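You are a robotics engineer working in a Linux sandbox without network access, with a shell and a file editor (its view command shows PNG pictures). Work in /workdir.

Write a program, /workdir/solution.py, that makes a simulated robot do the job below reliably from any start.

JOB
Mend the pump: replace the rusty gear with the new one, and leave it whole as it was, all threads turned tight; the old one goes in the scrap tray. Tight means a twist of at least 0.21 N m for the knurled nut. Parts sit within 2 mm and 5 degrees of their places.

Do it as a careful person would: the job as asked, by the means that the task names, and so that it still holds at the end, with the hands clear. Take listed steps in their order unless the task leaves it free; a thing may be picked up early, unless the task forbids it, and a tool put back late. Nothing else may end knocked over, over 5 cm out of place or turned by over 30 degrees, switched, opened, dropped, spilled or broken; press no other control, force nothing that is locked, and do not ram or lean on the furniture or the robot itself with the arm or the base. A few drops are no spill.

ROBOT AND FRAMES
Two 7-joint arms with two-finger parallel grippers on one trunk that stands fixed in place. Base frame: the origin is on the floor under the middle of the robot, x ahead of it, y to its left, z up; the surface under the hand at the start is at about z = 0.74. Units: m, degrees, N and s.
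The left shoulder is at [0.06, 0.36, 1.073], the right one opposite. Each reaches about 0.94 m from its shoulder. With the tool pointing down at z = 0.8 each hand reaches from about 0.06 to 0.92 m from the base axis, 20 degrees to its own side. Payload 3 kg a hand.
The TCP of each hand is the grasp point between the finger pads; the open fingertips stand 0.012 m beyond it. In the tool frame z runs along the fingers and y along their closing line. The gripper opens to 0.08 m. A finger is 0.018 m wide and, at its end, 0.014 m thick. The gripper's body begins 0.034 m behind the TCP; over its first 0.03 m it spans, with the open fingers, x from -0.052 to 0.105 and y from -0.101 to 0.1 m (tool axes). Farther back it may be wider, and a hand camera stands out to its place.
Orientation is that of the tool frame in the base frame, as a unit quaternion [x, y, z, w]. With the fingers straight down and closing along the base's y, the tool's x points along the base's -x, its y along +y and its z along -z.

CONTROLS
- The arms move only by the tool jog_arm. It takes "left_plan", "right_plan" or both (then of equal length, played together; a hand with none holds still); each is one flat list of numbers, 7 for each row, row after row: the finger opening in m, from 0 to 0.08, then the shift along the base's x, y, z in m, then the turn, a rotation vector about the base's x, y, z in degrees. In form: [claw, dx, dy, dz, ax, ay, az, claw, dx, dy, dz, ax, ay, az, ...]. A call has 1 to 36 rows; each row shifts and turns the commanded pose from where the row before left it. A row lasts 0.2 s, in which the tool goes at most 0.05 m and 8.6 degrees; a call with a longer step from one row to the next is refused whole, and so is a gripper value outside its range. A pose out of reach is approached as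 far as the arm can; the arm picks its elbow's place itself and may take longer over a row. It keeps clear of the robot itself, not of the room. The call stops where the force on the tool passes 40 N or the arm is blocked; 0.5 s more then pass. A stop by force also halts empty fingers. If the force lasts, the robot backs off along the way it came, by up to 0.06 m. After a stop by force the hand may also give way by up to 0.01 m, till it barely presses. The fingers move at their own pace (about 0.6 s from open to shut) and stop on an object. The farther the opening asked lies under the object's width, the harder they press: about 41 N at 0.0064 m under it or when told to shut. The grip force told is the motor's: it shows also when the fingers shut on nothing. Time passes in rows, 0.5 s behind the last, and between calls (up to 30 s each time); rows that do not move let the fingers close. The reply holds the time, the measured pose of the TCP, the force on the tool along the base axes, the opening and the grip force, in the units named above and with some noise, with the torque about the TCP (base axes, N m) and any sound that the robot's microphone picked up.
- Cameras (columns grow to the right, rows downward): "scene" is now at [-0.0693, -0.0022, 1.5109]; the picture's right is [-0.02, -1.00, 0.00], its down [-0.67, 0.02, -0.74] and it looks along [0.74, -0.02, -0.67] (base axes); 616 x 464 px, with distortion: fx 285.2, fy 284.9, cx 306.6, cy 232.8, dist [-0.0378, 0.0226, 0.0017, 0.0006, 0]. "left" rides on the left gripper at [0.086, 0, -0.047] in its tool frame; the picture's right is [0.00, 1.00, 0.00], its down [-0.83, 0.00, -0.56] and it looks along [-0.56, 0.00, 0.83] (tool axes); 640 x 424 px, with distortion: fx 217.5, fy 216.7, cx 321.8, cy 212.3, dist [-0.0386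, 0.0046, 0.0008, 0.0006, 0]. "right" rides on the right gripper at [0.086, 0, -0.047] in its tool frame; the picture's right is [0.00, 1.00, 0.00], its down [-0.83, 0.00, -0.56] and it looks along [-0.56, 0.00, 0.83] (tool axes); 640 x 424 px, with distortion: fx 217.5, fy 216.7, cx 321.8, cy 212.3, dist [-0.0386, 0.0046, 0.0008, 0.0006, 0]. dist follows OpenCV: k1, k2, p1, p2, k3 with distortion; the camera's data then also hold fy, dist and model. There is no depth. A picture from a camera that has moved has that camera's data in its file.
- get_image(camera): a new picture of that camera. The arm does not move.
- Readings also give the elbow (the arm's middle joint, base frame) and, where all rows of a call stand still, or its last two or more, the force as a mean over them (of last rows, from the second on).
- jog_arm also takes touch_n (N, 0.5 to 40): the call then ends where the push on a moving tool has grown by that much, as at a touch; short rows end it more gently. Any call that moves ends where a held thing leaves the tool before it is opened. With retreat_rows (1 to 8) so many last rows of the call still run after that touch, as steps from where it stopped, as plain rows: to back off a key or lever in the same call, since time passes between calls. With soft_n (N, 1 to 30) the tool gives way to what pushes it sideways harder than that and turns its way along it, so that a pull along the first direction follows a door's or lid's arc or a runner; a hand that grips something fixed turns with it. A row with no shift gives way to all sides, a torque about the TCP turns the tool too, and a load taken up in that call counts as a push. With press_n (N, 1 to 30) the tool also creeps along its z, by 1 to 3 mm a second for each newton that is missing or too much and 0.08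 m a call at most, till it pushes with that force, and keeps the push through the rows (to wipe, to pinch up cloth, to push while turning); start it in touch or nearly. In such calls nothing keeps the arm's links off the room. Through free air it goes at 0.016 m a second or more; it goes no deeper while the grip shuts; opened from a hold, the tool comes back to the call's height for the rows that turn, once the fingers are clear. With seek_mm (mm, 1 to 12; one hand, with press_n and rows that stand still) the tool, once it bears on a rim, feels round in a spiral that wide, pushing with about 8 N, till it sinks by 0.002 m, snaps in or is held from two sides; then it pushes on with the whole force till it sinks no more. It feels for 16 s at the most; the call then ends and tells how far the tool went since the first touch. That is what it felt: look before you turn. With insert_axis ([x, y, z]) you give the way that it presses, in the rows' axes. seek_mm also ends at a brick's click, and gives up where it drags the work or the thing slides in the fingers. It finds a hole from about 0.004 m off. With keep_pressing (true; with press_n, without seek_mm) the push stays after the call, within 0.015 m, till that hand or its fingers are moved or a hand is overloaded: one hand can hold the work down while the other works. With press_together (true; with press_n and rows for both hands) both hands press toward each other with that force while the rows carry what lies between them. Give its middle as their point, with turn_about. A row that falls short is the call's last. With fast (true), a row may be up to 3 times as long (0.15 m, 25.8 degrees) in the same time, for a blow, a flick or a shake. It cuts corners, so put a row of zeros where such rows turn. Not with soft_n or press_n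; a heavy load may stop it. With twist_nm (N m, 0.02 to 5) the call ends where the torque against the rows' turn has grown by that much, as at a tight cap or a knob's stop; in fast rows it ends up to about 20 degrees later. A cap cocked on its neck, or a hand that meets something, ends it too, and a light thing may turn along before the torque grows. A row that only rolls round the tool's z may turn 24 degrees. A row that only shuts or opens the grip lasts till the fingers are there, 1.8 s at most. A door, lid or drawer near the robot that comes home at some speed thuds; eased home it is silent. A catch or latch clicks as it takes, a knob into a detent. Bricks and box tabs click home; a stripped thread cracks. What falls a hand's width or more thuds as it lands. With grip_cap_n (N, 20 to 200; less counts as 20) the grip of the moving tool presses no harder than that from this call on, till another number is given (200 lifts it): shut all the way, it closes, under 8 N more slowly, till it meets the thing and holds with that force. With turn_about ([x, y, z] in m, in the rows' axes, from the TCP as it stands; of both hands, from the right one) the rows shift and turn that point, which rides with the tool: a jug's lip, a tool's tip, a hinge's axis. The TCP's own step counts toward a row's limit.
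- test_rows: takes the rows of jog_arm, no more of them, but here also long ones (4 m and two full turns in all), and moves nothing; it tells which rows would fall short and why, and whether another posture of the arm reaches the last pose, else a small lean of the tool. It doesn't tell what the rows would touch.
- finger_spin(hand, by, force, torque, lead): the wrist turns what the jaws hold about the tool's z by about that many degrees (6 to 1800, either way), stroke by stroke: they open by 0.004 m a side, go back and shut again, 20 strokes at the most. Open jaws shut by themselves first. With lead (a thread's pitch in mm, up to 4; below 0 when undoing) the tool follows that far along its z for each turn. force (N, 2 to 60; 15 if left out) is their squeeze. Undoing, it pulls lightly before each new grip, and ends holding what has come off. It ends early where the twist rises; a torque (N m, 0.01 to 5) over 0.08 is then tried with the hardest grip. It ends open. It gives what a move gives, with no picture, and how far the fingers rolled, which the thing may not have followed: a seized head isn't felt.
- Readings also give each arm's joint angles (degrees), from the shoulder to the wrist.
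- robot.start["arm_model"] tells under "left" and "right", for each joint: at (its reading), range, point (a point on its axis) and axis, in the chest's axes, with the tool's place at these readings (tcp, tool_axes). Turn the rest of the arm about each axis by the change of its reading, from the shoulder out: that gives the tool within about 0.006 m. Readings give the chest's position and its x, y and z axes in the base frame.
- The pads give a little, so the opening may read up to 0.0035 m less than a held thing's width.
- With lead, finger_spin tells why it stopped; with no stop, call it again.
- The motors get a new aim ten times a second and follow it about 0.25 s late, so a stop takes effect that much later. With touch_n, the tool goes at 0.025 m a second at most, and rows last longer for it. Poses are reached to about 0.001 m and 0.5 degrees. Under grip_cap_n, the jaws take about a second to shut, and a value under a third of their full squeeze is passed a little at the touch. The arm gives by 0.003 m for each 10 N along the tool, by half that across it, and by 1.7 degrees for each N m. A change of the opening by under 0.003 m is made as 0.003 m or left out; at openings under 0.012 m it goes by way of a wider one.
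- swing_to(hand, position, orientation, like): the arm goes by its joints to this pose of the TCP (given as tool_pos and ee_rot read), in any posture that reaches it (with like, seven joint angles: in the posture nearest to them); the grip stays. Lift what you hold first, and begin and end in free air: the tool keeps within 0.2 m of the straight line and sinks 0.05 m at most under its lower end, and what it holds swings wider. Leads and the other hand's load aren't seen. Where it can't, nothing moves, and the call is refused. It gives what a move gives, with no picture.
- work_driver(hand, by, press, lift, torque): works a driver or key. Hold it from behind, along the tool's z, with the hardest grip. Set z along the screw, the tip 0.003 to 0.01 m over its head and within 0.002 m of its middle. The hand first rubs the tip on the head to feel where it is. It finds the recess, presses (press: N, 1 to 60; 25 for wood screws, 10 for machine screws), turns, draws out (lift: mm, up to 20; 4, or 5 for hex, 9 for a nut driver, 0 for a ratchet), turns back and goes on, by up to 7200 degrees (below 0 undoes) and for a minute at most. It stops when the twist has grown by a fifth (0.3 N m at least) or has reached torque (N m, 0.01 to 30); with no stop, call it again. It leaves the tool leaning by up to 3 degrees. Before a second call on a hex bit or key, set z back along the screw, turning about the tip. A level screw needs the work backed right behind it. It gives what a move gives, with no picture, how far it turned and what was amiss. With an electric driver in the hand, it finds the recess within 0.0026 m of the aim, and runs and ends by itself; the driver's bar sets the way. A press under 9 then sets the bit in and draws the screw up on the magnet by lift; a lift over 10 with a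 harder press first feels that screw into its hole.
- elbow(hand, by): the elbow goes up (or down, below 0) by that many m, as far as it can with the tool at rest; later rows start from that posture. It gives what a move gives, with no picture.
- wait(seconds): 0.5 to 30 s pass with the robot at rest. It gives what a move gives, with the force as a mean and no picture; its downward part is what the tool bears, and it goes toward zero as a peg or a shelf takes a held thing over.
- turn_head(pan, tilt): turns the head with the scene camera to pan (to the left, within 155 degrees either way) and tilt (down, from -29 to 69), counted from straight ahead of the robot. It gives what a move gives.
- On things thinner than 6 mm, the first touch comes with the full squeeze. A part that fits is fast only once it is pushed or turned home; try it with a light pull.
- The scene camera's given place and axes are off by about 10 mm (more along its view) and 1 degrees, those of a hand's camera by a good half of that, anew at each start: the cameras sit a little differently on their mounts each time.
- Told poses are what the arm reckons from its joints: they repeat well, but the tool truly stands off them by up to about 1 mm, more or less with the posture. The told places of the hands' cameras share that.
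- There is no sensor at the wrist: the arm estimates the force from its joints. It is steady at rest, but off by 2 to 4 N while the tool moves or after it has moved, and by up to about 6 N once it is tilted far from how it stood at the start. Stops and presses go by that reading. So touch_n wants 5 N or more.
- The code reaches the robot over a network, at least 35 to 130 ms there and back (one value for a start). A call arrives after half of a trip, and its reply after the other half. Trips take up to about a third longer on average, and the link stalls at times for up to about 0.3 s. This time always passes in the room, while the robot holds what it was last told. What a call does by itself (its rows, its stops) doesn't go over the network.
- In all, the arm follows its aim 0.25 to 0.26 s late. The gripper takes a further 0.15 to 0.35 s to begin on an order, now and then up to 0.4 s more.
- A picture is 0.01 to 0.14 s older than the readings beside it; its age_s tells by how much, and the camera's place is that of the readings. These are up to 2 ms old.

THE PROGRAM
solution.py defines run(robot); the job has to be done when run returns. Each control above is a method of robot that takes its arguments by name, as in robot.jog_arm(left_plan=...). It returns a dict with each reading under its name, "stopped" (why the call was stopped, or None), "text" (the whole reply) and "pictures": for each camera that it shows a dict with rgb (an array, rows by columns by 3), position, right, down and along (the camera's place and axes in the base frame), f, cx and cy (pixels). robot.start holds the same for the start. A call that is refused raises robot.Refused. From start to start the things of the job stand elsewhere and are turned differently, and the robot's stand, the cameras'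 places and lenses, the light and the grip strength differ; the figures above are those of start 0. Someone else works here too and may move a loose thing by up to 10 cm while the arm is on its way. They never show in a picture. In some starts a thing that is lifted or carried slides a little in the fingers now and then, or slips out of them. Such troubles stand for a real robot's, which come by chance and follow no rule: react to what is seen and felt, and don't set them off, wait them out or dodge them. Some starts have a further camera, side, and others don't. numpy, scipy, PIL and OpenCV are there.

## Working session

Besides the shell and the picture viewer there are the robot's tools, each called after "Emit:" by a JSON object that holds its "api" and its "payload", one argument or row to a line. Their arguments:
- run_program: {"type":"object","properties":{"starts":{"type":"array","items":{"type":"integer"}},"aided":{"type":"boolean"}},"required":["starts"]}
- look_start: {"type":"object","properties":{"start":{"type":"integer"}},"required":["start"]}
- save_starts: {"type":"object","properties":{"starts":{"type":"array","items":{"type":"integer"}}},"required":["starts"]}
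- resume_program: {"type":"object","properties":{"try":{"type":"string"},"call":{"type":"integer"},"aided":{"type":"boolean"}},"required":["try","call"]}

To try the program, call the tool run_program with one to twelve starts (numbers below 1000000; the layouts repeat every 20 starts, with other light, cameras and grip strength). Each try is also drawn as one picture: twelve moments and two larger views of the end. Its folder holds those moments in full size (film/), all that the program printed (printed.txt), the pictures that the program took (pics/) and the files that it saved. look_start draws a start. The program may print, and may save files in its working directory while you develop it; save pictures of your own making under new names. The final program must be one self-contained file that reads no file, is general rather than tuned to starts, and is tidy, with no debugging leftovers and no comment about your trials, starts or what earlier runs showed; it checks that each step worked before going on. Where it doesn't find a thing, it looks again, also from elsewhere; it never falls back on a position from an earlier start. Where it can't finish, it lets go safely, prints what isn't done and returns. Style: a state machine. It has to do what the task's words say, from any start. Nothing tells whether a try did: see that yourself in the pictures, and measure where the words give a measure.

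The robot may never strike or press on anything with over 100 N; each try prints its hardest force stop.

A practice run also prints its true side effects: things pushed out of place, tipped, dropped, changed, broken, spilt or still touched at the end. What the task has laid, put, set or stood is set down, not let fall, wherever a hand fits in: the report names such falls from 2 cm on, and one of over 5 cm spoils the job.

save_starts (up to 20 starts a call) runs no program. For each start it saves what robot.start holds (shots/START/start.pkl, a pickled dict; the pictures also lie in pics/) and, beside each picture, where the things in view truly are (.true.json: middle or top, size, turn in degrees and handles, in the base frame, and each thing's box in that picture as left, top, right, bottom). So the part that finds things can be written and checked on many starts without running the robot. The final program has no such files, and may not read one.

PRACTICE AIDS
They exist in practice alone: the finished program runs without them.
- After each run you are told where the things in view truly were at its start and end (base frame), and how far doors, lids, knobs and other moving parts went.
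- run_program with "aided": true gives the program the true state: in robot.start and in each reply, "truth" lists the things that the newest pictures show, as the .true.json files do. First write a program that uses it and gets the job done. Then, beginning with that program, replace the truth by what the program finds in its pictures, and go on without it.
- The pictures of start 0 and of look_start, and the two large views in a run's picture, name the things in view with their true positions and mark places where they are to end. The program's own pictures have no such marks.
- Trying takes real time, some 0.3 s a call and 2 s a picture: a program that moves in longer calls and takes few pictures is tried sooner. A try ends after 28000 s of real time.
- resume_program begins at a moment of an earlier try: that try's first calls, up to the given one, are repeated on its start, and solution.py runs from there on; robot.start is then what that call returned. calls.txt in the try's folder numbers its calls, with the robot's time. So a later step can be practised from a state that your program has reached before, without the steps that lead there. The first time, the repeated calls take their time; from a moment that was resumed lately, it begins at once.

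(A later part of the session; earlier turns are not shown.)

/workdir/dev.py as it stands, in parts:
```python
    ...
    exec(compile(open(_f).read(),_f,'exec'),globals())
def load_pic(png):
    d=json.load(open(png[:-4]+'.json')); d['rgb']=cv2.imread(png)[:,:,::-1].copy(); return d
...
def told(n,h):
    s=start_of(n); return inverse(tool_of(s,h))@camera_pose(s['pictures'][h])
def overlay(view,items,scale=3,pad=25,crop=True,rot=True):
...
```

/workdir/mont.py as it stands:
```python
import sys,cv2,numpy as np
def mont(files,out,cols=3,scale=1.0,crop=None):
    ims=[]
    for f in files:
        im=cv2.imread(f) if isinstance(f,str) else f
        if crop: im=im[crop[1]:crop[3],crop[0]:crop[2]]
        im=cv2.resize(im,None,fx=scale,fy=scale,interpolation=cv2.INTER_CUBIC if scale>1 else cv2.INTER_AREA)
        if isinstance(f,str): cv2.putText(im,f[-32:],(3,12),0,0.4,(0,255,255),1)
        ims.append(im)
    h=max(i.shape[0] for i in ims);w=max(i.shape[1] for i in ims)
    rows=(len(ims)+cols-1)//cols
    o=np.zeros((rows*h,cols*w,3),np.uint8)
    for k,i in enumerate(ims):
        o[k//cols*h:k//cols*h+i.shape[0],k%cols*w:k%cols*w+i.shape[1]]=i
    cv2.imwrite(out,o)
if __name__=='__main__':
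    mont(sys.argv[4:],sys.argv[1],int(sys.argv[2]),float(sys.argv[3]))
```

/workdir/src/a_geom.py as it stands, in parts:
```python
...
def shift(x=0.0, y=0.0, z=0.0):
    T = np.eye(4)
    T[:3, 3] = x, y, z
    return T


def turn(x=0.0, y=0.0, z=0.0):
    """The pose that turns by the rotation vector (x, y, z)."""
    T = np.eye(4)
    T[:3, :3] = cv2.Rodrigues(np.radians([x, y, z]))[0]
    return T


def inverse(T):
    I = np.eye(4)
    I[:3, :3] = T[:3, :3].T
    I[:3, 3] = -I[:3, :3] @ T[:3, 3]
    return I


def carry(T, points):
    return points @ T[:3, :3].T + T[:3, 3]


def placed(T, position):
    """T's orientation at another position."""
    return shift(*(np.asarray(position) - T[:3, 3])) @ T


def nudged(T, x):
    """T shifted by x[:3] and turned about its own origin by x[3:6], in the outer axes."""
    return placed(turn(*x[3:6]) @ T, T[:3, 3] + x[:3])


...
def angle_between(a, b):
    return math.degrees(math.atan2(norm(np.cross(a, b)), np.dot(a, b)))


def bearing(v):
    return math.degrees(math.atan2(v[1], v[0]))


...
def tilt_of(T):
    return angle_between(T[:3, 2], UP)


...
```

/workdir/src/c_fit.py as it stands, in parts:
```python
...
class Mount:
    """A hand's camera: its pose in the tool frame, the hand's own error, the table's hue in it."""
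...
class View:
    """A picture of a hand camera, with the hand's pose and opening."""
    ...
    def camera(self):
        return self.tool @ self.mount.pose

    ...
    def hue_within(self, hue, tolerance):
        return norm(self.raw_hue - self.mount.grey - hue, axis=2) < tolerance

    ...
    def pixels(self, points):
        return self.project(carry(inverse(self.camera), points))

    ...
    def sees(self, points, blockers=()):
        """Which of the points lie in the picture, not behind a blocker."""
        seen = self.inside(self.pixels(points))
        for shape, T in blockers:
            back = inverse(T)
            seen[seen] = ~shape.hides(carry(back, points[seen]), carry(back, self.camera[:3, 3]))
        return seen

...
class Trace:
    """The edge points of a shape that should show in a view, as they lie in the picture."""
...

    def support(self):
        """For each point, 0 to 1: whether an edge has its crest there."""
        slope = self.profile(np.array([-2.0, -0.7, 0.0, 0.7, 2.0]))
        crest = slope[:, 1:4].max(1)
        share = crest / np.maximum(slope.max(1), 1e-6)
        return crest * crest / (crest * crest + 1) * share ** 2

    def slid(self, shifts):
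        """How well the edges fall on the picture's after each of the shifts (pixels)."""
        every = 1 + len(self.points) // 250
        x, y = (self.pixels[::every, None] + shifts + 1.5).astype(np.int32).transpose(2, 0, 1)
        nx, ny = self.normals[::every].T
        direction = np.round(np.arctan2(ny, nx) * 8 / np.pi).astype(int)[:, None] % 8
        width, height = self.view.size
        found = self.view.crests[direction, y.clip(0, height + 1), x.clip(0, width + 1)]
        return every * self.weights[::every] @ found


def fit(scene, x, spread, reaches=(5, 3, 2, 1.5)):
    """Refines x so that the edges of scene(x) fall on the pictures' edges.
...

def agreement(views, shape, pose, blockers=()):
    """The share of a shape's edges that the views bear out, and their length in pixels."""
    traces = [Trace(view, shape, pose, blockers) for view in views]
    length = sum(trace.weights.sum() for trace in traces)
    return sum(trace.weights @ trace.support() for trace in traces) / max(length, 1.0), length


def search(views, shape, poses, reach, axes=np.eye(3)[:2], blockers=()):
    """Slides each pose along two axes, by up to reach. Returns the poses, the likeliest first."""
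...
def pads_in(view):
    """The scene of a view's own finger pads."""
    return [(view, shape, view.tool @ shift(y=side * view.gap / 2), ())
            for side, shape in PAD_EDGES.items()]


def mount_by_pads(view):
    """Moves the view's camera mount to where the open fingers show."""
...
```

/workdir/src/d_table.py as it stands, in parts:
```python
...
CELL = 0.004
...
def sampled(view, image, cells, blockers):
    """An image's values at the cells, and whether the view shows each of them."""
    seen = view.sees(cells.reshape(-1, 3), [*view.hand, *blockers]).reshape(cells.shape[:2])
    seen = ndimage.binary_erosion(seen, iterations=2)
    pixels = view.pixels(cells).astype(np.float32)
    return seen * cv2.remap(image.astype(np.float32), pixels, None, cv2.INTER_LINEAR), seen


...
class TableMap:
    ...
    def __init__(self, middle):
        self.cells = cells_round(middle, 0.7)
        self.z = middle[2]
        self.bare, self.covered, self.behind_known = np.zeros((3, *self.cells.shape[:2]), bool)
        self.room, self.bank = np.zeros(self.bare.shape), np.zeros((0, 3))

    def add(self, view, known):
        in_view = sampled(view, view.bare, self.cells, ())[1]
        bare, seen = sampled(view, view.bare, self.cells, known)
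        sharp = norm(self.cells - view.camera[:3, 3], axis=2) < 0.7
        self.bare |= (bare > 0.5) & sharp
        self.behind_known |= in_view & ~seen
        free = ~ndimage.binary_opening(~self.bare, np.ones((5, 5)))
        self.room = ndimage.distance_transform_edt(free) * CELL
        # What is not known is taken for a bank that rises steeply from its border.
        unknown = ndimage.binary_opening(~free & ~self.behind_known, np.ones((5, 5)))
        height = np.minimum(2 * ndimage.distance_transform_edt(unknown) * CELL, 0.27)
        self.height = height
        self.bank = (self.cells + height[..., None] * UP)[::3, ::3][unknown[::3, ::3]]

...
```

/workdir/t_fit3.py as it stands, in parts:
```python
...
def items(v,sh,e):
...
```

View /workdir/v/a.png

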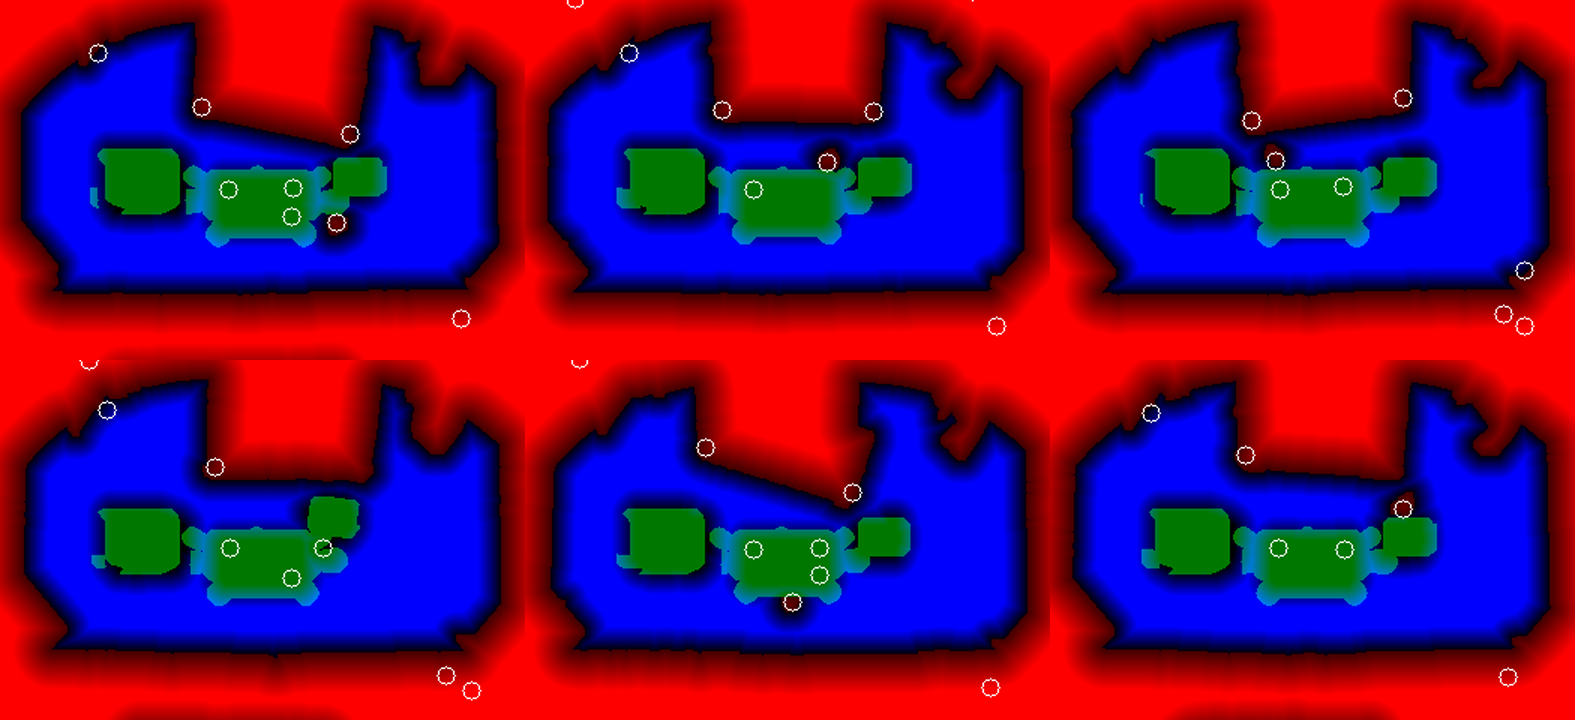

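View /workdir/v/b.png

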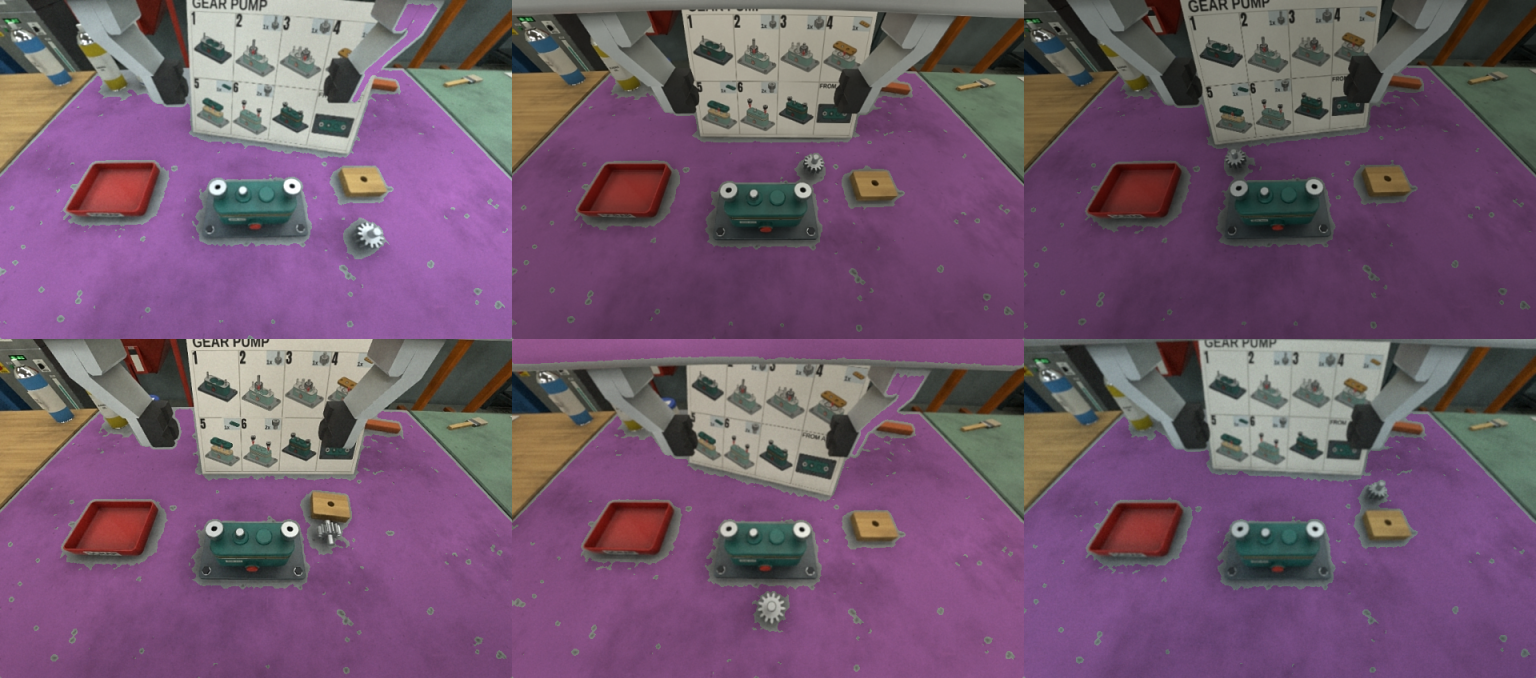

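```bash
cd /workdir
python3 - <<'E'
s=open('/workdir/src/d_table.py').read()
s=s.replace('''    """An image's values at the cells, and whether the view shows each of them."""
    seen = view.sees(cells.reshape(-1, 3), [*view.hand, *blockers]).reshape(cells.shape[:2])
    seen = ndimage.binary_erosion(seen, iterations=2)
''','''    """An image's values at the cells, and whether each is in view with no blocker on its ray."""
    beyond = (1.5 * cells - 0.5 * view.camera[:3, 3]).reshape(-1, 3)
    seen = view.sees(beyond, [*view.hand, *blockers]).reshape(cells.shape[:2])
    seen = ndimage.binary_erosion(seen, iterations=2)
''')
s=s.replace("self.bare, self.covered, self.behind_known = np.zeros((3,","self.bare, self.behind_known = np.zeros((2,")
s=s.replace('''        # What is not known is taken for a bank that rises steeply from its border.
        unknown = ndimage.binary_opening(~free & ~self.behind_known, np.ones((5, 5)))
        height = np.minimum(2 * ndimage.distance_transform_edt(unknown) * CELL, 0.27)
        self.height = height
''','''        # What is not known, beyond the table's near edge, counts as a steep bank.
        unknown = ~free & ~self.behind_known & np.maximum.accumulate(free, axis=0)
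        unknown = ndimage.binary_opening(unknown, np.ones((5, 5)))
        height = np.minimum(2 * ndimage.distance_transform_edt(unknown) * CELL, 0.27)
''')
open('/workdir/src/d_table.py','w').write(s)
s=open('/workdir/src/c_fit.py').read()
s=s.replace('''def agreement(views, shape, pose, blockers=()):
    """The share of a shape's edges that the views bear out, and their length in pixels."""
    traces = [Trace(view, shape, pose, blockers) for view in views]
    length = sum(trace.weights.sum() for trace in traces)
    return sum(trace.weights @ trace.support() for trace in traces) / max(length, 1.0), length
''','''def refined(views, shape, pose, spread, blockers=(), pivot=None):
    """The pose fitted to the views; spread is along and about the pivot's axes."""
    if pivot is None:
        pivot = shift(*carry(pose, shape.middle))
    local = inverse(pivot) @ pose

    def moved(x):
        return pivot @ nudged(np.eye(4), x) @ local

    return moved(fit(lambda x: [(view, shape, moved(x), [*view.hand, *blockers]) for view in views],
                     np.zeros(6), spread, (4, 3, 2, 1.5)))


def agreement(views, shape, pose, blockers=()):
    """How well the views bear a shape's edges out: about 0 by chance, 1 at best."""
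    traces = [Trace(view, shape, pose, [*view.hand, *blockers]) for view in views]
    length = sum(trace.weights.sum() for trace in traces)
    return sum(trace.slid(np.zeros((1, 2)))[0] for trace in traces) / (0.45 * length + 10)
''')
a=s.index('    def support(self):'); b=s.index('    def slid(')
sup=s[a:b]; s=s[:a]+s[b:]
open('/workdir/src/c_fit.py','w').write(s)
d=open('/workdir/dev.py').read()
d=d.replace("def load_pic","class _S:\n"+sup+"Trace.support=_S.support\ndef load_pic")
open('/workdir/dev.py','w').write(d)
E
cat > src/e_things.py <<'E'
# ----------------------------------------------------------------------------
# Things: how they look, how they may lie, and how they can be gripped
# ----------------------------------------------------------------------------

# Hues are redness and blueness against the table's, with a tolerance.
STEEL, TEAL, BRASS = ((0, 0), 0.1), ((-0.6, -0.06), 0.32), ((0.35, -0.85), 0.33)
RUST, RED, WOOD = ((0.4, -0.14), 0.22), ((1.1, -0.1), 0.45), ((0.25, -0.47), 0.17)

DOWN = turn(y=180)


def stance(position, yaw, lean=(0, 0, 0)):
    """A tool pose: pointing down, turned by yaw, then leaning by a rotation vector."""
    return shift(*position) @ turn(*lean) @ turn(z=yaw) @ DOWN


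class Thing:
    """A thing on the bench. `rests` are the tilts it can lie at, `period` its symmetry."""

    rests = (0,)

    def __init__(self, name, shape, size, look=STEEL, period=360.0):
        self.name, self.shape, self.size, self.look, self.period = name, shape, size * MM, look, period
        self.pose = self.seat = None

    @property
    def middle(self):
        return carry(self.pose, self.shape.middle)

    def mask(self, view):
        return view.hue_within(*self.look) & ~view.bare

    def lying(self, point, yaw=0.0, tilt=0.0):
        """Its pose at rest on a level, with its middle above a point of that level."""
        T = turn(z=yaw) @ turn(y=tilt) @ turn(z=self.period / 2 if tilt else 0)
        lowest = carry(T, self.shape.skin)[:, 2].min() if tilt else 0
        return placed(T, point - [*carry(T, self.shape.middle)[:2], lowest])

    def rest_poses(self, point):
        steps = {True: np.arange(0, self.period, 5.0), False: np.arange(0, 360, 12.0)}
        return [self.lying(point, yaw, tilt) for tilt in self.rests for yaw in steps[tilt % 180 == 0]]

    def alike(self, pose):
        """The poses that are as good as this one."""
        return [pose]


class Grasp:
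    """A way to take a thing: the tool in the thing's frame, and the width that it closes on."""

    def __init__(self, tool, width, slack, lean=0.0):
        self.tool, self.width, self.opening, self.lean = tool, width * MM, (width + slack) * MM, lean


class Flange(Thing):
    """The cover or the wear plate, taken across its width."""

    def __init__(self, name, shape, look, period, grip_height):
        super().__init__(name, shape, 80, look, period)
        self.grip_height = grip_height

    def grasps(self):
        return [Grasp(stance((x * MM, 0, self.grip_height * MM), yaw), 58, 18, abs(x) / 3)
                for x in (0, -20, 20, -40, 40) for yaw in (0, 180)]


class Round(Thing):
    """A gear or a nut, taken across its axis with the closing line level."""

    def holds(self, slant):
        """Height, width and slack of its grips for a tool at this angle to its axis."""
        raise NotImplementedError

    def alike(self, pose):
        step = self.period if self.period > 10 else 15.0
        return [pose @ turn(z=a) for a in np.arange(0, 359, step)]

    def grasps(self):
        axis = self.pose[:3, 2]
        standing = norm(axis[:2]) < 0.15
        yaws = np.arange(0, 360, 15.0) if standing else bearing(axis) + np.array([0, 180])
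        found = []
        for yaw in yaws:
            for lean in np.arange(-50, 51, 10.0 if standing else 5.0):
                tool = inverse(self.pose) @ stance((0, 0, 0), yaw) @ turn(y=lean)
                slant = angle_between(tool[:3, 2], -UP)
                found += [Grasp(placed(tool, height * MM * UP), width, slack, abs(lean))
                          for height, width, slack in self.holds(slant)]
        return found


class Gear(Round):
    rests = (0, 43, 90, 127, 180)

    def __init__(self, name, look):
        super().__init__(name, GEAR, 45, look, TOOTH)

    def holds(self, slant):
        a = math.radians(slant)
        by_shaft = [(36.3 + 12 * math.cos(a) + 9 * math.sin(a), 14, 16)] if slant <= 90 else []
        return by_shaft + ([(24.5, 44, 16)] if tilt_of(self.pose) > 20 else [])


class Nut(Round):
    rests = (0, 90, 180)

    def __init__(self, name):
        super().__init__(name, NUT, 28, STEEL, 5.0)

    def holds(self, slant):
        return [(26.5, 28, 11)]
E
cat > t_id.py <<'E'
from dev import *
from mont import mont
np.set_printoptions(precision=3,suppress=True,linewidth=190)
def whole(P): return [(CASING,P),(PLATE,P@shift(z=.054)),(COVER,P@shift(z=.062)),(DRIVE_GEAR,P@shift(.0195,0,.019))]+[(NUT,P@shift(s*.058,0,.076)) for s in (-1,1)]
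ims=[]
for n,idx in ((2,(13,10)),(7,(2,7)),(13,(1,7)),(1,(13,10)),(1,(1,5)),(6,(1,7)),(11,(13,2))):
    s,log=pickle.load(open(f'runs/012_start{n}/log.pkl','rb')); m=Mount(told(n,'right'))
    T={t['name']:t for l in [s]+[l['after'] for l in log] for t in l['truth']}
    p=np.array(T['wear plate']['centre']);p[2]=.74; P=shift(*p)@turn(z=90)
    vs=[View(l['pic'],m,l['after']['right_tool_pos'],l['after']['right_finger_gap']) for l in log]
    mount_by_pads(vs[0]); m0=m.pose; L=whole(P)
    def scene(x):
        m.pose=nudged(m0,x); return [(v,sh,Q,L[:i]+L[i+1:]+v.hand) for v in (vs[1],vs[2],vs[6]) for i,(sh,Q) in enumerate(L)]+pads_in(vs[1])
    fit(scene,np.zeros(6),[.003]*3+[.7]*3)
    known=L+[(BLOCK,shift(*T['gear block']['centre'][:2],.74)@turn(z=T['gear block']['yaw']))]
    g=Gear('g',STEEL); use=[vs[i] for i in idx]; c=np.array(T['new gear']['centre']); t=time.time()
    for pt in ([c[0]+.008,c[1]-.005,.74],[p[0]-.13,p[1]+.12,.74],[p[0]+.22,p[1],.74])[:3 if n==2 else 1]:
        r=search(use,GEAR,g.rest_poses(np.array(pt)),.022,blockers=known); t1=time.time(); o=[]
        best={}
        for sc,Q in r: best.setdefault(round(tilt_of(Q)),(sc,Q))
        res=[]
        for k,(sc,Q) in best.items():
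            Q=refined(use,GEAR,Q,[.004,.004,.0007,2,2,8],known); a=agreement(use,GEAR,Q,known); res.append((a,Q)); o.append(f'{k}:{sc:.0f}/{a:.2f}')
        Q=max(res,key=lambda a:a[0])[1]
        print(n,c,carry(Q,np.array([0,0,.0275])),round(tilt_of(Q),1),o,round(t1-t,1),round(time.time()-t1,1))
        if pt[0]==c[0]+.008: ims+=[overlay(v,[(GEAR,Q,known)],3,10) for v in use]
    print('    pump parts',[round(agreement([vs[1],vs[5]],sh,Q,L[:i]+L[i+1:]),2) for i,(sh,Q) in enumerate(L)],'3mm off',[round(agreement([vs[1],vs[5]],sh,shift(z=.003)@Q,L[:i]+L[i+1:]),2) for i,(sh,Q) in enumerate(L)])
mont(ims,'v/a.png',5,1)
E
python3 t_id.py
```

```text
2 [ 0.57  -0.302  0.767] [ 0.57  -0.302  0.767] 0.4 ['0:225/0.52', '180:140/0.33', '90:79/0.16', '43:78/0.17', '127:75/0.16'] 1.7 0.2
2 [ 0.57  -0.302  0.767] [0.489 0.039 0.761] 127.2 ['90:34/0.02', '127:21/0.06', '43:19/0.00', '180:12/0.01', '0:12/0.00'] 3.1 0.2
2 [ 0.57  -0.302  0.767] [ 0.861 -0.103  0.764] 43.0 ['127:65/0.19', '43:61/0.19', '90:52/0.17', '0:32/0.07', '180:32/0.08'] 4.3 0.2
    pump parts [np.float64(0.46), np.float64(0.32), np.float64(0.52), np.float64(0.82), np.float64(0.73), np.float64(0.64)] 3mm off [np.float64(0.43), np.float64(0.3), np.float64(0.26), np.float64(0.46), np.float64(0.33), np.float64(0.29)]
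7 [ 0.839 -0.21   0.767] [ 0.839 -0.21   0.768] 0.4 ['0:209/0.64', '127:117/0.24', '180:117/0.44', '90:104/0.11', '43:103/0.19'] 2.9 0.2
    pump parts [np.float64(0.58), np.float64(0.33), np.float64(0.58), np.float64(0.79), np.float64(0.76), np.float64(0.75)] 3mm off [np.float64(0.51), np.float64(0.31), np.float64(0.23), np.float64(0.5), np.float64(0.41), np.float64(0.12)]
13 [0.798 0.093 0.767] [0.799 0.094 0.767] 1.2 ['0:167/0.56', '180:100/0.43', '127:87/0.21', '43:82/0.21', '90:70/0.14'] 3.6 0.2
    pump parts [np.float64(0.44), np.float64(0.29), np.float64(0.57), np.float64(0.77), np.float64(0.59), np.float64(0.75)] 3mm off [np.float64(0.41), np.float64(0.33), np.float64(0.26), np.float64(0.47), np.float64(0.41), np.float64(0.2)]
1 [ 0.666 -0.258  0.762] [ 0.667 -0.259  0.761] 91.4 ['90:126/0.41', '127:63/0.17', '43:53/0.12', '0:50/0.10', '180:46/0.09'] 1.5 0.2
    pump parts [np.float64(0.61), np.float64(0.36), np.float64(0.58), np.float64(0.82), np.float64(0.75), np.float64(0.78)] 3mm off [np.float64(0.51), np.float64(0.29), np.float64(0.17), np.float64(0.42), np.float64(0.42), np.float64(0.1)]
1 [ 0.666 -0.258  0.762] [ 0.666 -0.259  0.761] 91.1 ['90:62/0.40', '43:55/0.25', '127:51/0.18', '180:42/0.09', '0:36/0.12'] 3.3 0.2
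    pump parts [np.float64(0.61), np.float64(0.36), np.float64(0.58), np.float64(0.82), np.float64(0.75), np.float64(0.78)] 3mm off [np.float64(0.51), np.float64(0.29), np.float64(0.17), np.float64(0.42), np.float64(0.42), np.float64(0.1)]
6 [ 0.627 -0.111  0.767] [ 0.626 -0.11   0.767] 1.2 ['0:268/0.67', '180:246/0.54', '43:74/0.14', '90:74/0.19', '127:68/0.15'] 2.6 0.2
    pump parts [np.float64(0.54), np.float64(0.28), np.float64(0.53), np.float64(0.78), np.float64(0.76), np.float64(0.67)] 3mm off [np.float64(0.49), np.float64(0.29), np.float64(0.23), np.float64(0.49), np.float64(0.42), np.float64(0.21)]
11 [ 0.777 -0.342  0.767] [ 0.791 -0.359  0.764] 42.7 ['43:48/0.28', '0:39/0.24', '90:37/0.11', '127:36/0.18', '180:31/0.21'] 0.8 0.2
    pump parts [np.float64(0.43), np.float64(0.19), np.float64(0.46), np.float64(0.76), np.float64(0.72), np.float64(0.62)] 3mm off [np.float64(0.41), np.float64(0.28), np.float64(0.25), np.float64(0.48), np.float64(0.44), np.float64(0.19)]
```

View /workdir/v/a.png

```text
read_image /workdir/v/a.png failed: ret.returncode=1, ret.stderr=b'convert: the picture is 9600x3816 pixels; each side may be at most 4096\n'
```

```bash
cd /workdir && ls && wc -l src/* && cat src/0_head.py src/a_geom.py src/b_models.py
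```

```text
dev.py
dims.py
dims1.pkl
dims2.pkl
lib0.py
mont.py
mount2.pkl
mv.py
pics
runs
shots
show_truth.py
solution.py
src
start0
t1.py
t_fit1.py
t_fit2.py
t_fit3.py
t_id.py
t_map.py
v
    8 src/0_head.py
  191 src/a_geom.py
  102 src/b_models.py
  250 src/c_fit.py
   61 src/d_table.py
  111 src/e_things.py
  723 total
import math
from functools import cached_property

import cv2
import numpy as np
from numpy.linalg import norm
from scipy import ndimage
from scipy.spatial.transform import Rotation
# ----------------------------------------------------------------------------
# Poses (4 x 4 matrices; lengths in m, angles in degrees)
# ----------------------------------------------------------------------------

MM = 0.001
UP = np.array([0.0, 0.0, 1.0])


def shift(x=0.0, y=0.0, z=0.0):
    T = np.eye(4)
    T[:3, 3] = x, y, z
    return T


def turn(x=0.0, y=0.0, z=0.0):
    """The pose that turns by the rotation vector (x, y, z)."""
    T = np.eye(4)
    T[:3, :3] = cv2.Rodrigues(np.radians([x, y, z]))[0]
    return T


def inverse(T):
    I = np.eye(4)
    I[:3, :3] = T[:3, :3].T
    I[:3, 3] = -I[:3, :3] @ T[:3, 3]
    return I


def carry(T, points):
    return points @ T[:3, :3].T + T[:3, 3]


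def placed(T, position):
    """T's orientation at another position."""
    return shift(*(np.asarray(position) - T[:3, 3])) @ T


def nudged(T, x):
    """T shifted by x[:3] and turned about its own origin by x[3:6], in the outer axes."""
    return placed(turn(*x[3:6]) @ T, T[:3, 3] + x[:3])


def rotation_vector(T):
    return Rotation.from_matrix(T[:3, :3]).as_rotvec(degrees=True)


def angle_between(a, b):
    return math.degrees(math.atan2(norm(np.cross(a, b)), np.dot(a, b)))


def bearing(v):
    return math.degrees(math.atan2(v[1], v[0]))


def wrapped(angle, period=360.0):
    return (angle + period / 2) % period - period / 2


def swing(a, b):
    """The shortest rotation vector that brings direction a onto direction b."""
    axis = np.cross(a, b)
    return axis / max(norm(axis), 1e-12) * angle_between(a, b)


def tilt_of(T):
    return angle_between(T[:3, 2], UP)


def distance(A, B):
    return norm(A[:3, 3] - B[:3, 3])


# ----------------------------------------------------------------------------
# Shapes: convex prisms, with the edges that show in a picture
# ----------------------------------------------------------------------------

def circle(radius, x=0.0, y=0.0, corners=28):
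    a = np.linspace(0, 2 * np.pi, corners, endpoint=False)
    return np.c_[x + radius * np.cos(a), y + radius * np.sin(a)]


def oblong(length, width, radius=0.0, x=0.0, y=0.0):
    """A rectangle with rounded corners."""
    outline = []
    for k, (sx, sy) in enumerate(((1, 1), (-1, 1), (-1, -1), (1, -1))):
        for a in np.radians(90 * k + np.linspace(0, 90, 6 if radius else 1)):
            outline.append((x + sx * (length / 2 - radius) + radius * math.cos(a),
                            y + sy * (width / 2 - radius) + radius * math.sin(a)))
    return np.array(outline)


def along_outline(outline, spacing):
    """Evenly spaced points on a closed outline, and its direction at each."""
    steps = np.roll(outline, -1, axis=0) - outline
    ends = np.r_[0, np.cumsum(norm(steps, axis=1))]
    count = max(4, round(ends[-1] / spacing))
    s = (np.arange(count) + 0.5) * ends[-1] / count
    k = np.searchsorted(ends, s) - 1
    direction = steps[k] / norm(steps[k], axis=1)[:, None]
    return outline[k] + direction * (s - ends[k])[:, None], direction


class Shape:
    """A rigid shape. It is described in mm and kept in m.

    Each edge point has two normals; it shows where the eye is on the same side of both.
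    """

    def __init__(self, spacing):
        self.spacing = spacing
        self.normals, self.offsets, self.first_face = np.zeros((0, 3)), np.zeros(0), []
        self.points, self.tangents = np.zeros((0, 3)), np.zeros((0, 3))
        self.facing = np.zeros((0, 2, 3))
        self.skin = np.zeros((0, 3))
        self.radius, self.middle = 0.0, np.zeros(3)

    def _edge(self, points, tangents, facing, frame):
        axes = frame[:3, :3].T
        self.points = np.r_[self.points, carry(frame, points * MM)]
        self.tangents = np.r_[self.tangents, tangents @ axes * self.spacing * MM]
        self.facing = np.r_[self.facing, np.broadcast_to(facing, (len(points), 2, 3)) @ axes]
        return self

    def curve(self, outline, z, side=0, frame=np.eye(4), where=None):
        """A closed edge at height z. Side 1 keeps its near side alone, -1 its far side."""
        p, t = along_outline(outline, self.spacing)
        if where:
            p, t = p[where(p)], t[where(p)]
        t = np.c_[t, np.zeros(len(t))]
        facing = np.stack([side * np.cross(t, UP), np.tile(UP, (len(t), 1))], 1)
        return self._edge(np.c_[p, np.full(len(p), z)], t, facing, frame)

    def line(self, a, b, frame=np.eye(4), facing=0.0):
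        a, b = np.array(a, float), np.array(b, float)
        count = max(1, round(norm(b - a) / self.spacing))
        points = a + np.outer((np.arange(count) + 0.5) / count, b - a)
        return self._edge(points, np.tile((b - a) / norm(b - a), (count, 1)), facing, frame)

    def prism(self, outline, low, high, edges="", frame=np.eye(4)):
        """A solid over a convex, anticlockwise outline, with the edges that are named."""
        steps = np.roll(outline, -1, axis=0) - outline
        out = np.c_[steps[:, 1], -steps[:, 0], 0 * steps[:, 0]] / norm(steps, axis=1)[:, None]
        normals = np.r_[out, [UP, -UP]] @ frame[:3, :3].T
        offsets = np.r_[(out[:, :2] * outline).sum(1), high, -low] * MM + normals @ frame[:3, 3]
        self.first_face.append(len(self.offsets))
        self.normals, self.offsets = np.r_[self.normals, normals], np.r_[self.offsets, offsets]
        if "top" in edges:
            self.curve(outline, high, frame=frame)
        if "bottom" in edges:
            self.curve(outline, low, frame=frame)
        if "sides" in edges:
            for k, corner in enumerate(outline):
                self.line((*corner, low), (*corner, high), frame, (out[k - 1], -out[k]))
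        gap = 3 * self.spacing
        rim, middle = along_outline(outline, gap)[0], outline.mean(0)
        rings = max(1, round(norm(rim - middle, axis=1).min() / gap))
        layers = [(rim, z) for z in np.linspace(low, high, 2 + int((high - low) / gap))]
        layers += [(middle + (rim - middle) * k / rings, z)
                   for k in range(1, rings) for z in (low, high)]
        for ring, z in layers:
            self.skin = np.r_[self.skin, carry(frame, np.c_[ring, np.full(len(ring), z)] * MM)]
        self.radius = norm(self.skin, axis=1).max()
        self.middle = (self.skin.min(0) + self.skin.max(0)) / 2
        return self

    def depth(self, points):
        """How far points (in the shape's frame) lie outside it; below 0 inside."""
        beyond = points @ self.normals.T - self.offsets
        return np.maximum.reduceat(beyond, self.first_face, axis=1).min(1)

    def hides(self, points, eye):
        """Which of the points (in the shape's frame) it hides from the eye."""
        hidden = np.zeros(len(points), bool)
        rays = points - eye
        near = norm(np.cross(rays, eye), axis=1) < self.radius * norm(rays, axis=1)
        if near.any():
            offsets = self.offsets - 0.4 * MM
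            at_point = (points[near] @ self.normals.T - offsets).astype(np.float32)
            at_eye = (self.normals @ eye - offsets).astype(np.float32)
            crossing = at_point / (at_point - at_eye + 1e-12)
            enters = np.where(at_point > 0, np.where(at_eye > 0, 2, crossing), 0)
            leaves = np.where((at_point <= 0) & (at_eye > 0), crossing, 1)
            hidden[near] = (np.maximum.reduceat(enters, self.first_face, axis=1)
                            < np.minimum.reduceat(leaves, self.first_face, axis=1)).any(1)
        return hidden

    def edges_from(self, eye):
        """The indices of the edge points that show from the eye (in the shape's frame)."""
        sides = (self.facing * (eye - self.points)[:, None]).sum(2)
        shown = np.flatnonzero(sides[:, 0] * sides[:, 1] >= 0)
        return shown[~self.hides(self.points[shown], eye)]
# ----------------------------------------------------------------------------
# The things of the job. Each has its origin at its foot and z up;
# the pump's x runs along it, toward the drive gear.
# ----------------------------------------------------------------------------

TEETH = 13
TOOTH = 360 / TEETH
STUD_X, GEAR_X = 58.0, 19.5
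FLANGE = oblong(140, 58, 16)


def polar(corners):
    r, a = np.array(corners).T
    return np.c_[r * np.cos(np.radians(a)), r * np.sin(np.radians(a))]


def gear_shape(top):
    """A gear with a tooth on its x axis, a short stub below and a shaft up to `top`."""
    flank = [(15.8, 5.0), (18.0, 7.7), (20.3, 5.7), (22.45, 1.4)]
    tooth = [(r, -a) for r, a in flank] + flank[::-1]
    outline = polar([(r, a + k * TOOTH) for k in range(TEETH) for r, a in tooth])
    shape = Shape(1.3).prism(circle(15.8, corners=TEETH), 14.7, 34.3)
    shape.curve(outline, 14.7).curve(outline, 34.3)
    shape.prism(circle(7, corners=20), 1, 14.7, "bottom sides")
    shape.prism(circle(7, corners=20), 34.3, top - 1.2, "top sides")
    for k in range(TEETH):
        solid = polar([(15, -6), (18.3, -7.5), (22.45, 0), (18.3, 7.5), (15, 6)])
        shape.prism(solid, 14.7, 34.3, "sides", turn(z=k * TOOTH))
    return shape


def casing_shape():
    shape = Shape(2.5).prism(oblong(200.6, 104.5, 6.5), 0, 8.5, "top bottom sides")
    shape.prism(FLANGE, 8.5, 53.9, "bottom sides").curve(FLANGE, 52.4, 1).curve(FLANGE, 53.9, -1)
    for x in (-1, 1):
        shape.prism(circle(3.9, x * STUD_X, corners=12), 54, 85.4, "sides")
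        shape.curve(circle(3, x * STUD_X), 85.4)
        shape.curve(circle(23.1, x * GEAR_X, corners=60), 53.6, where=lambda p: p[:, 0] * x > 1)
        port = shift(z=31.4 * MM) @ turn(x=90 * x)
        shape.prism(circle(10.4, corners=16), 29, 41.9, "top", port)
        for y in (-1, 1):
            shape.prism(circle(6.4, x * 86, y * 39, corners=12), 8.5, 12.3, "top")
    return shape


def plate_shape():
    shape = Shape(2.5).prism(FLANGE, 0.5, 7.7, "top bottom sides")
    for x in (-1, 1):
        shape.curve(circle(5.4, x * STUD_X), 7.8).curve(circle(8.1, x * GEAR_X), 7.8)
    return shape


def cover_shape():
    shape = Shape(2.5).prism(FLANGE, 0.9, 13, "top bottom sides").curve(circle(7.3, GEAR_X), 20)
    for x in (-1, 1):
        shape.prism(circle(13.8, x * GEAR_X), 13.3, 19.8, "top bottom sides")
        shape.curve(circle(4.2, x * STUD_X), 13.7)
    return shape


def nut_shape():
    shape = Shape(1.3).prism(circle(8), 0.3, 19, "bottom sides")
    shape.prism(circle(13.9), 19, 31.2, "bottom sides").curve(circle(4.3), 31.8)
    return shape.curve(circle(13.75), 31.3, 1).curve(circle(13.3), 32, -1).curve(circle(4.3), 0.2)


def tray_shape():
    rim = oblong(150, 120, 8)
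    shape = Shape(3.0).prism(rim, 0, 4, "bottom").curve(rim, 30)
    for x, y, length, width in ((73, 0, 4, 110), (-73, 0, 4, 110), (0, 58, 140, 4), (0, -58, 140, 4)):
        shape.prism(oblong(length, width, x=x, y=y), 4, 30)
    return shape


CASING, PLATE, COVER, NUT, TRAY = casing_shape(), plate_shape(), cover_shape(), nut_shape(), tray_shape()
GEAR, DRIVE_GEAR = gear_shape(55), gear_shape(79)
BLOCK = Shape(3.0).prism(oblong(82, 64), 0, 24, "top bottom sides").curve(circle(8), 24)

# The hand, in the tool frame; a finger is given from its pad's face outward.
FINGER = Shape(6.0).prism(oblong(18, 14, y=7), -6, 12).prism(
    np.array([(7, -5), (7, -36), (27, -36), (27, -24), (14, -5)], float), -10.5, 10.5,
    frame=turn(y=90) @ turn(z=90))
PALM = (Shape(12.0).prism(oblong(60, 202), -105, -34).prism(oblong(158, 50, x=26.5), -100, -38)
        .prism(circle(85, corners=8), -145, -105).prism(circle(55, corners=8), -260, -145))
PALM_FRONT = Shape(12.0).prism(oblong(44, 202), -105, -33)
WRIST = Shape(15.0).prism(circle(65, corners=8), -65, 65)


def pad_edges(side):
    """The outline of a finger's dark pad, by which the camera is set right."""
    shape = Shape(0.8)
    for a, b in (((8.87, 1.5, 9.84), (8.87, 8, 9.84)), ((8.87, 9.34, 8.5), (8.87, 9.43, -5)),
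                 ((6, 8.37, -5.44), (-8, 8.37, -5.44)), ((-8.54, 2, -5.44), (-8.54, 8, -5.44))):
        shape.line(np.multiply(a, (1, side, 1)), np.multiply(b, (1, side, 1)))
    return shape


PAD_EDGES = {side: pad_edges(side) for side in (1, -1)}


def fingers(tool, gap):
    return [(FINGER, tool @ turn(z=a) @ shift(y=gap / 2)) for a in (0, 180)]
```

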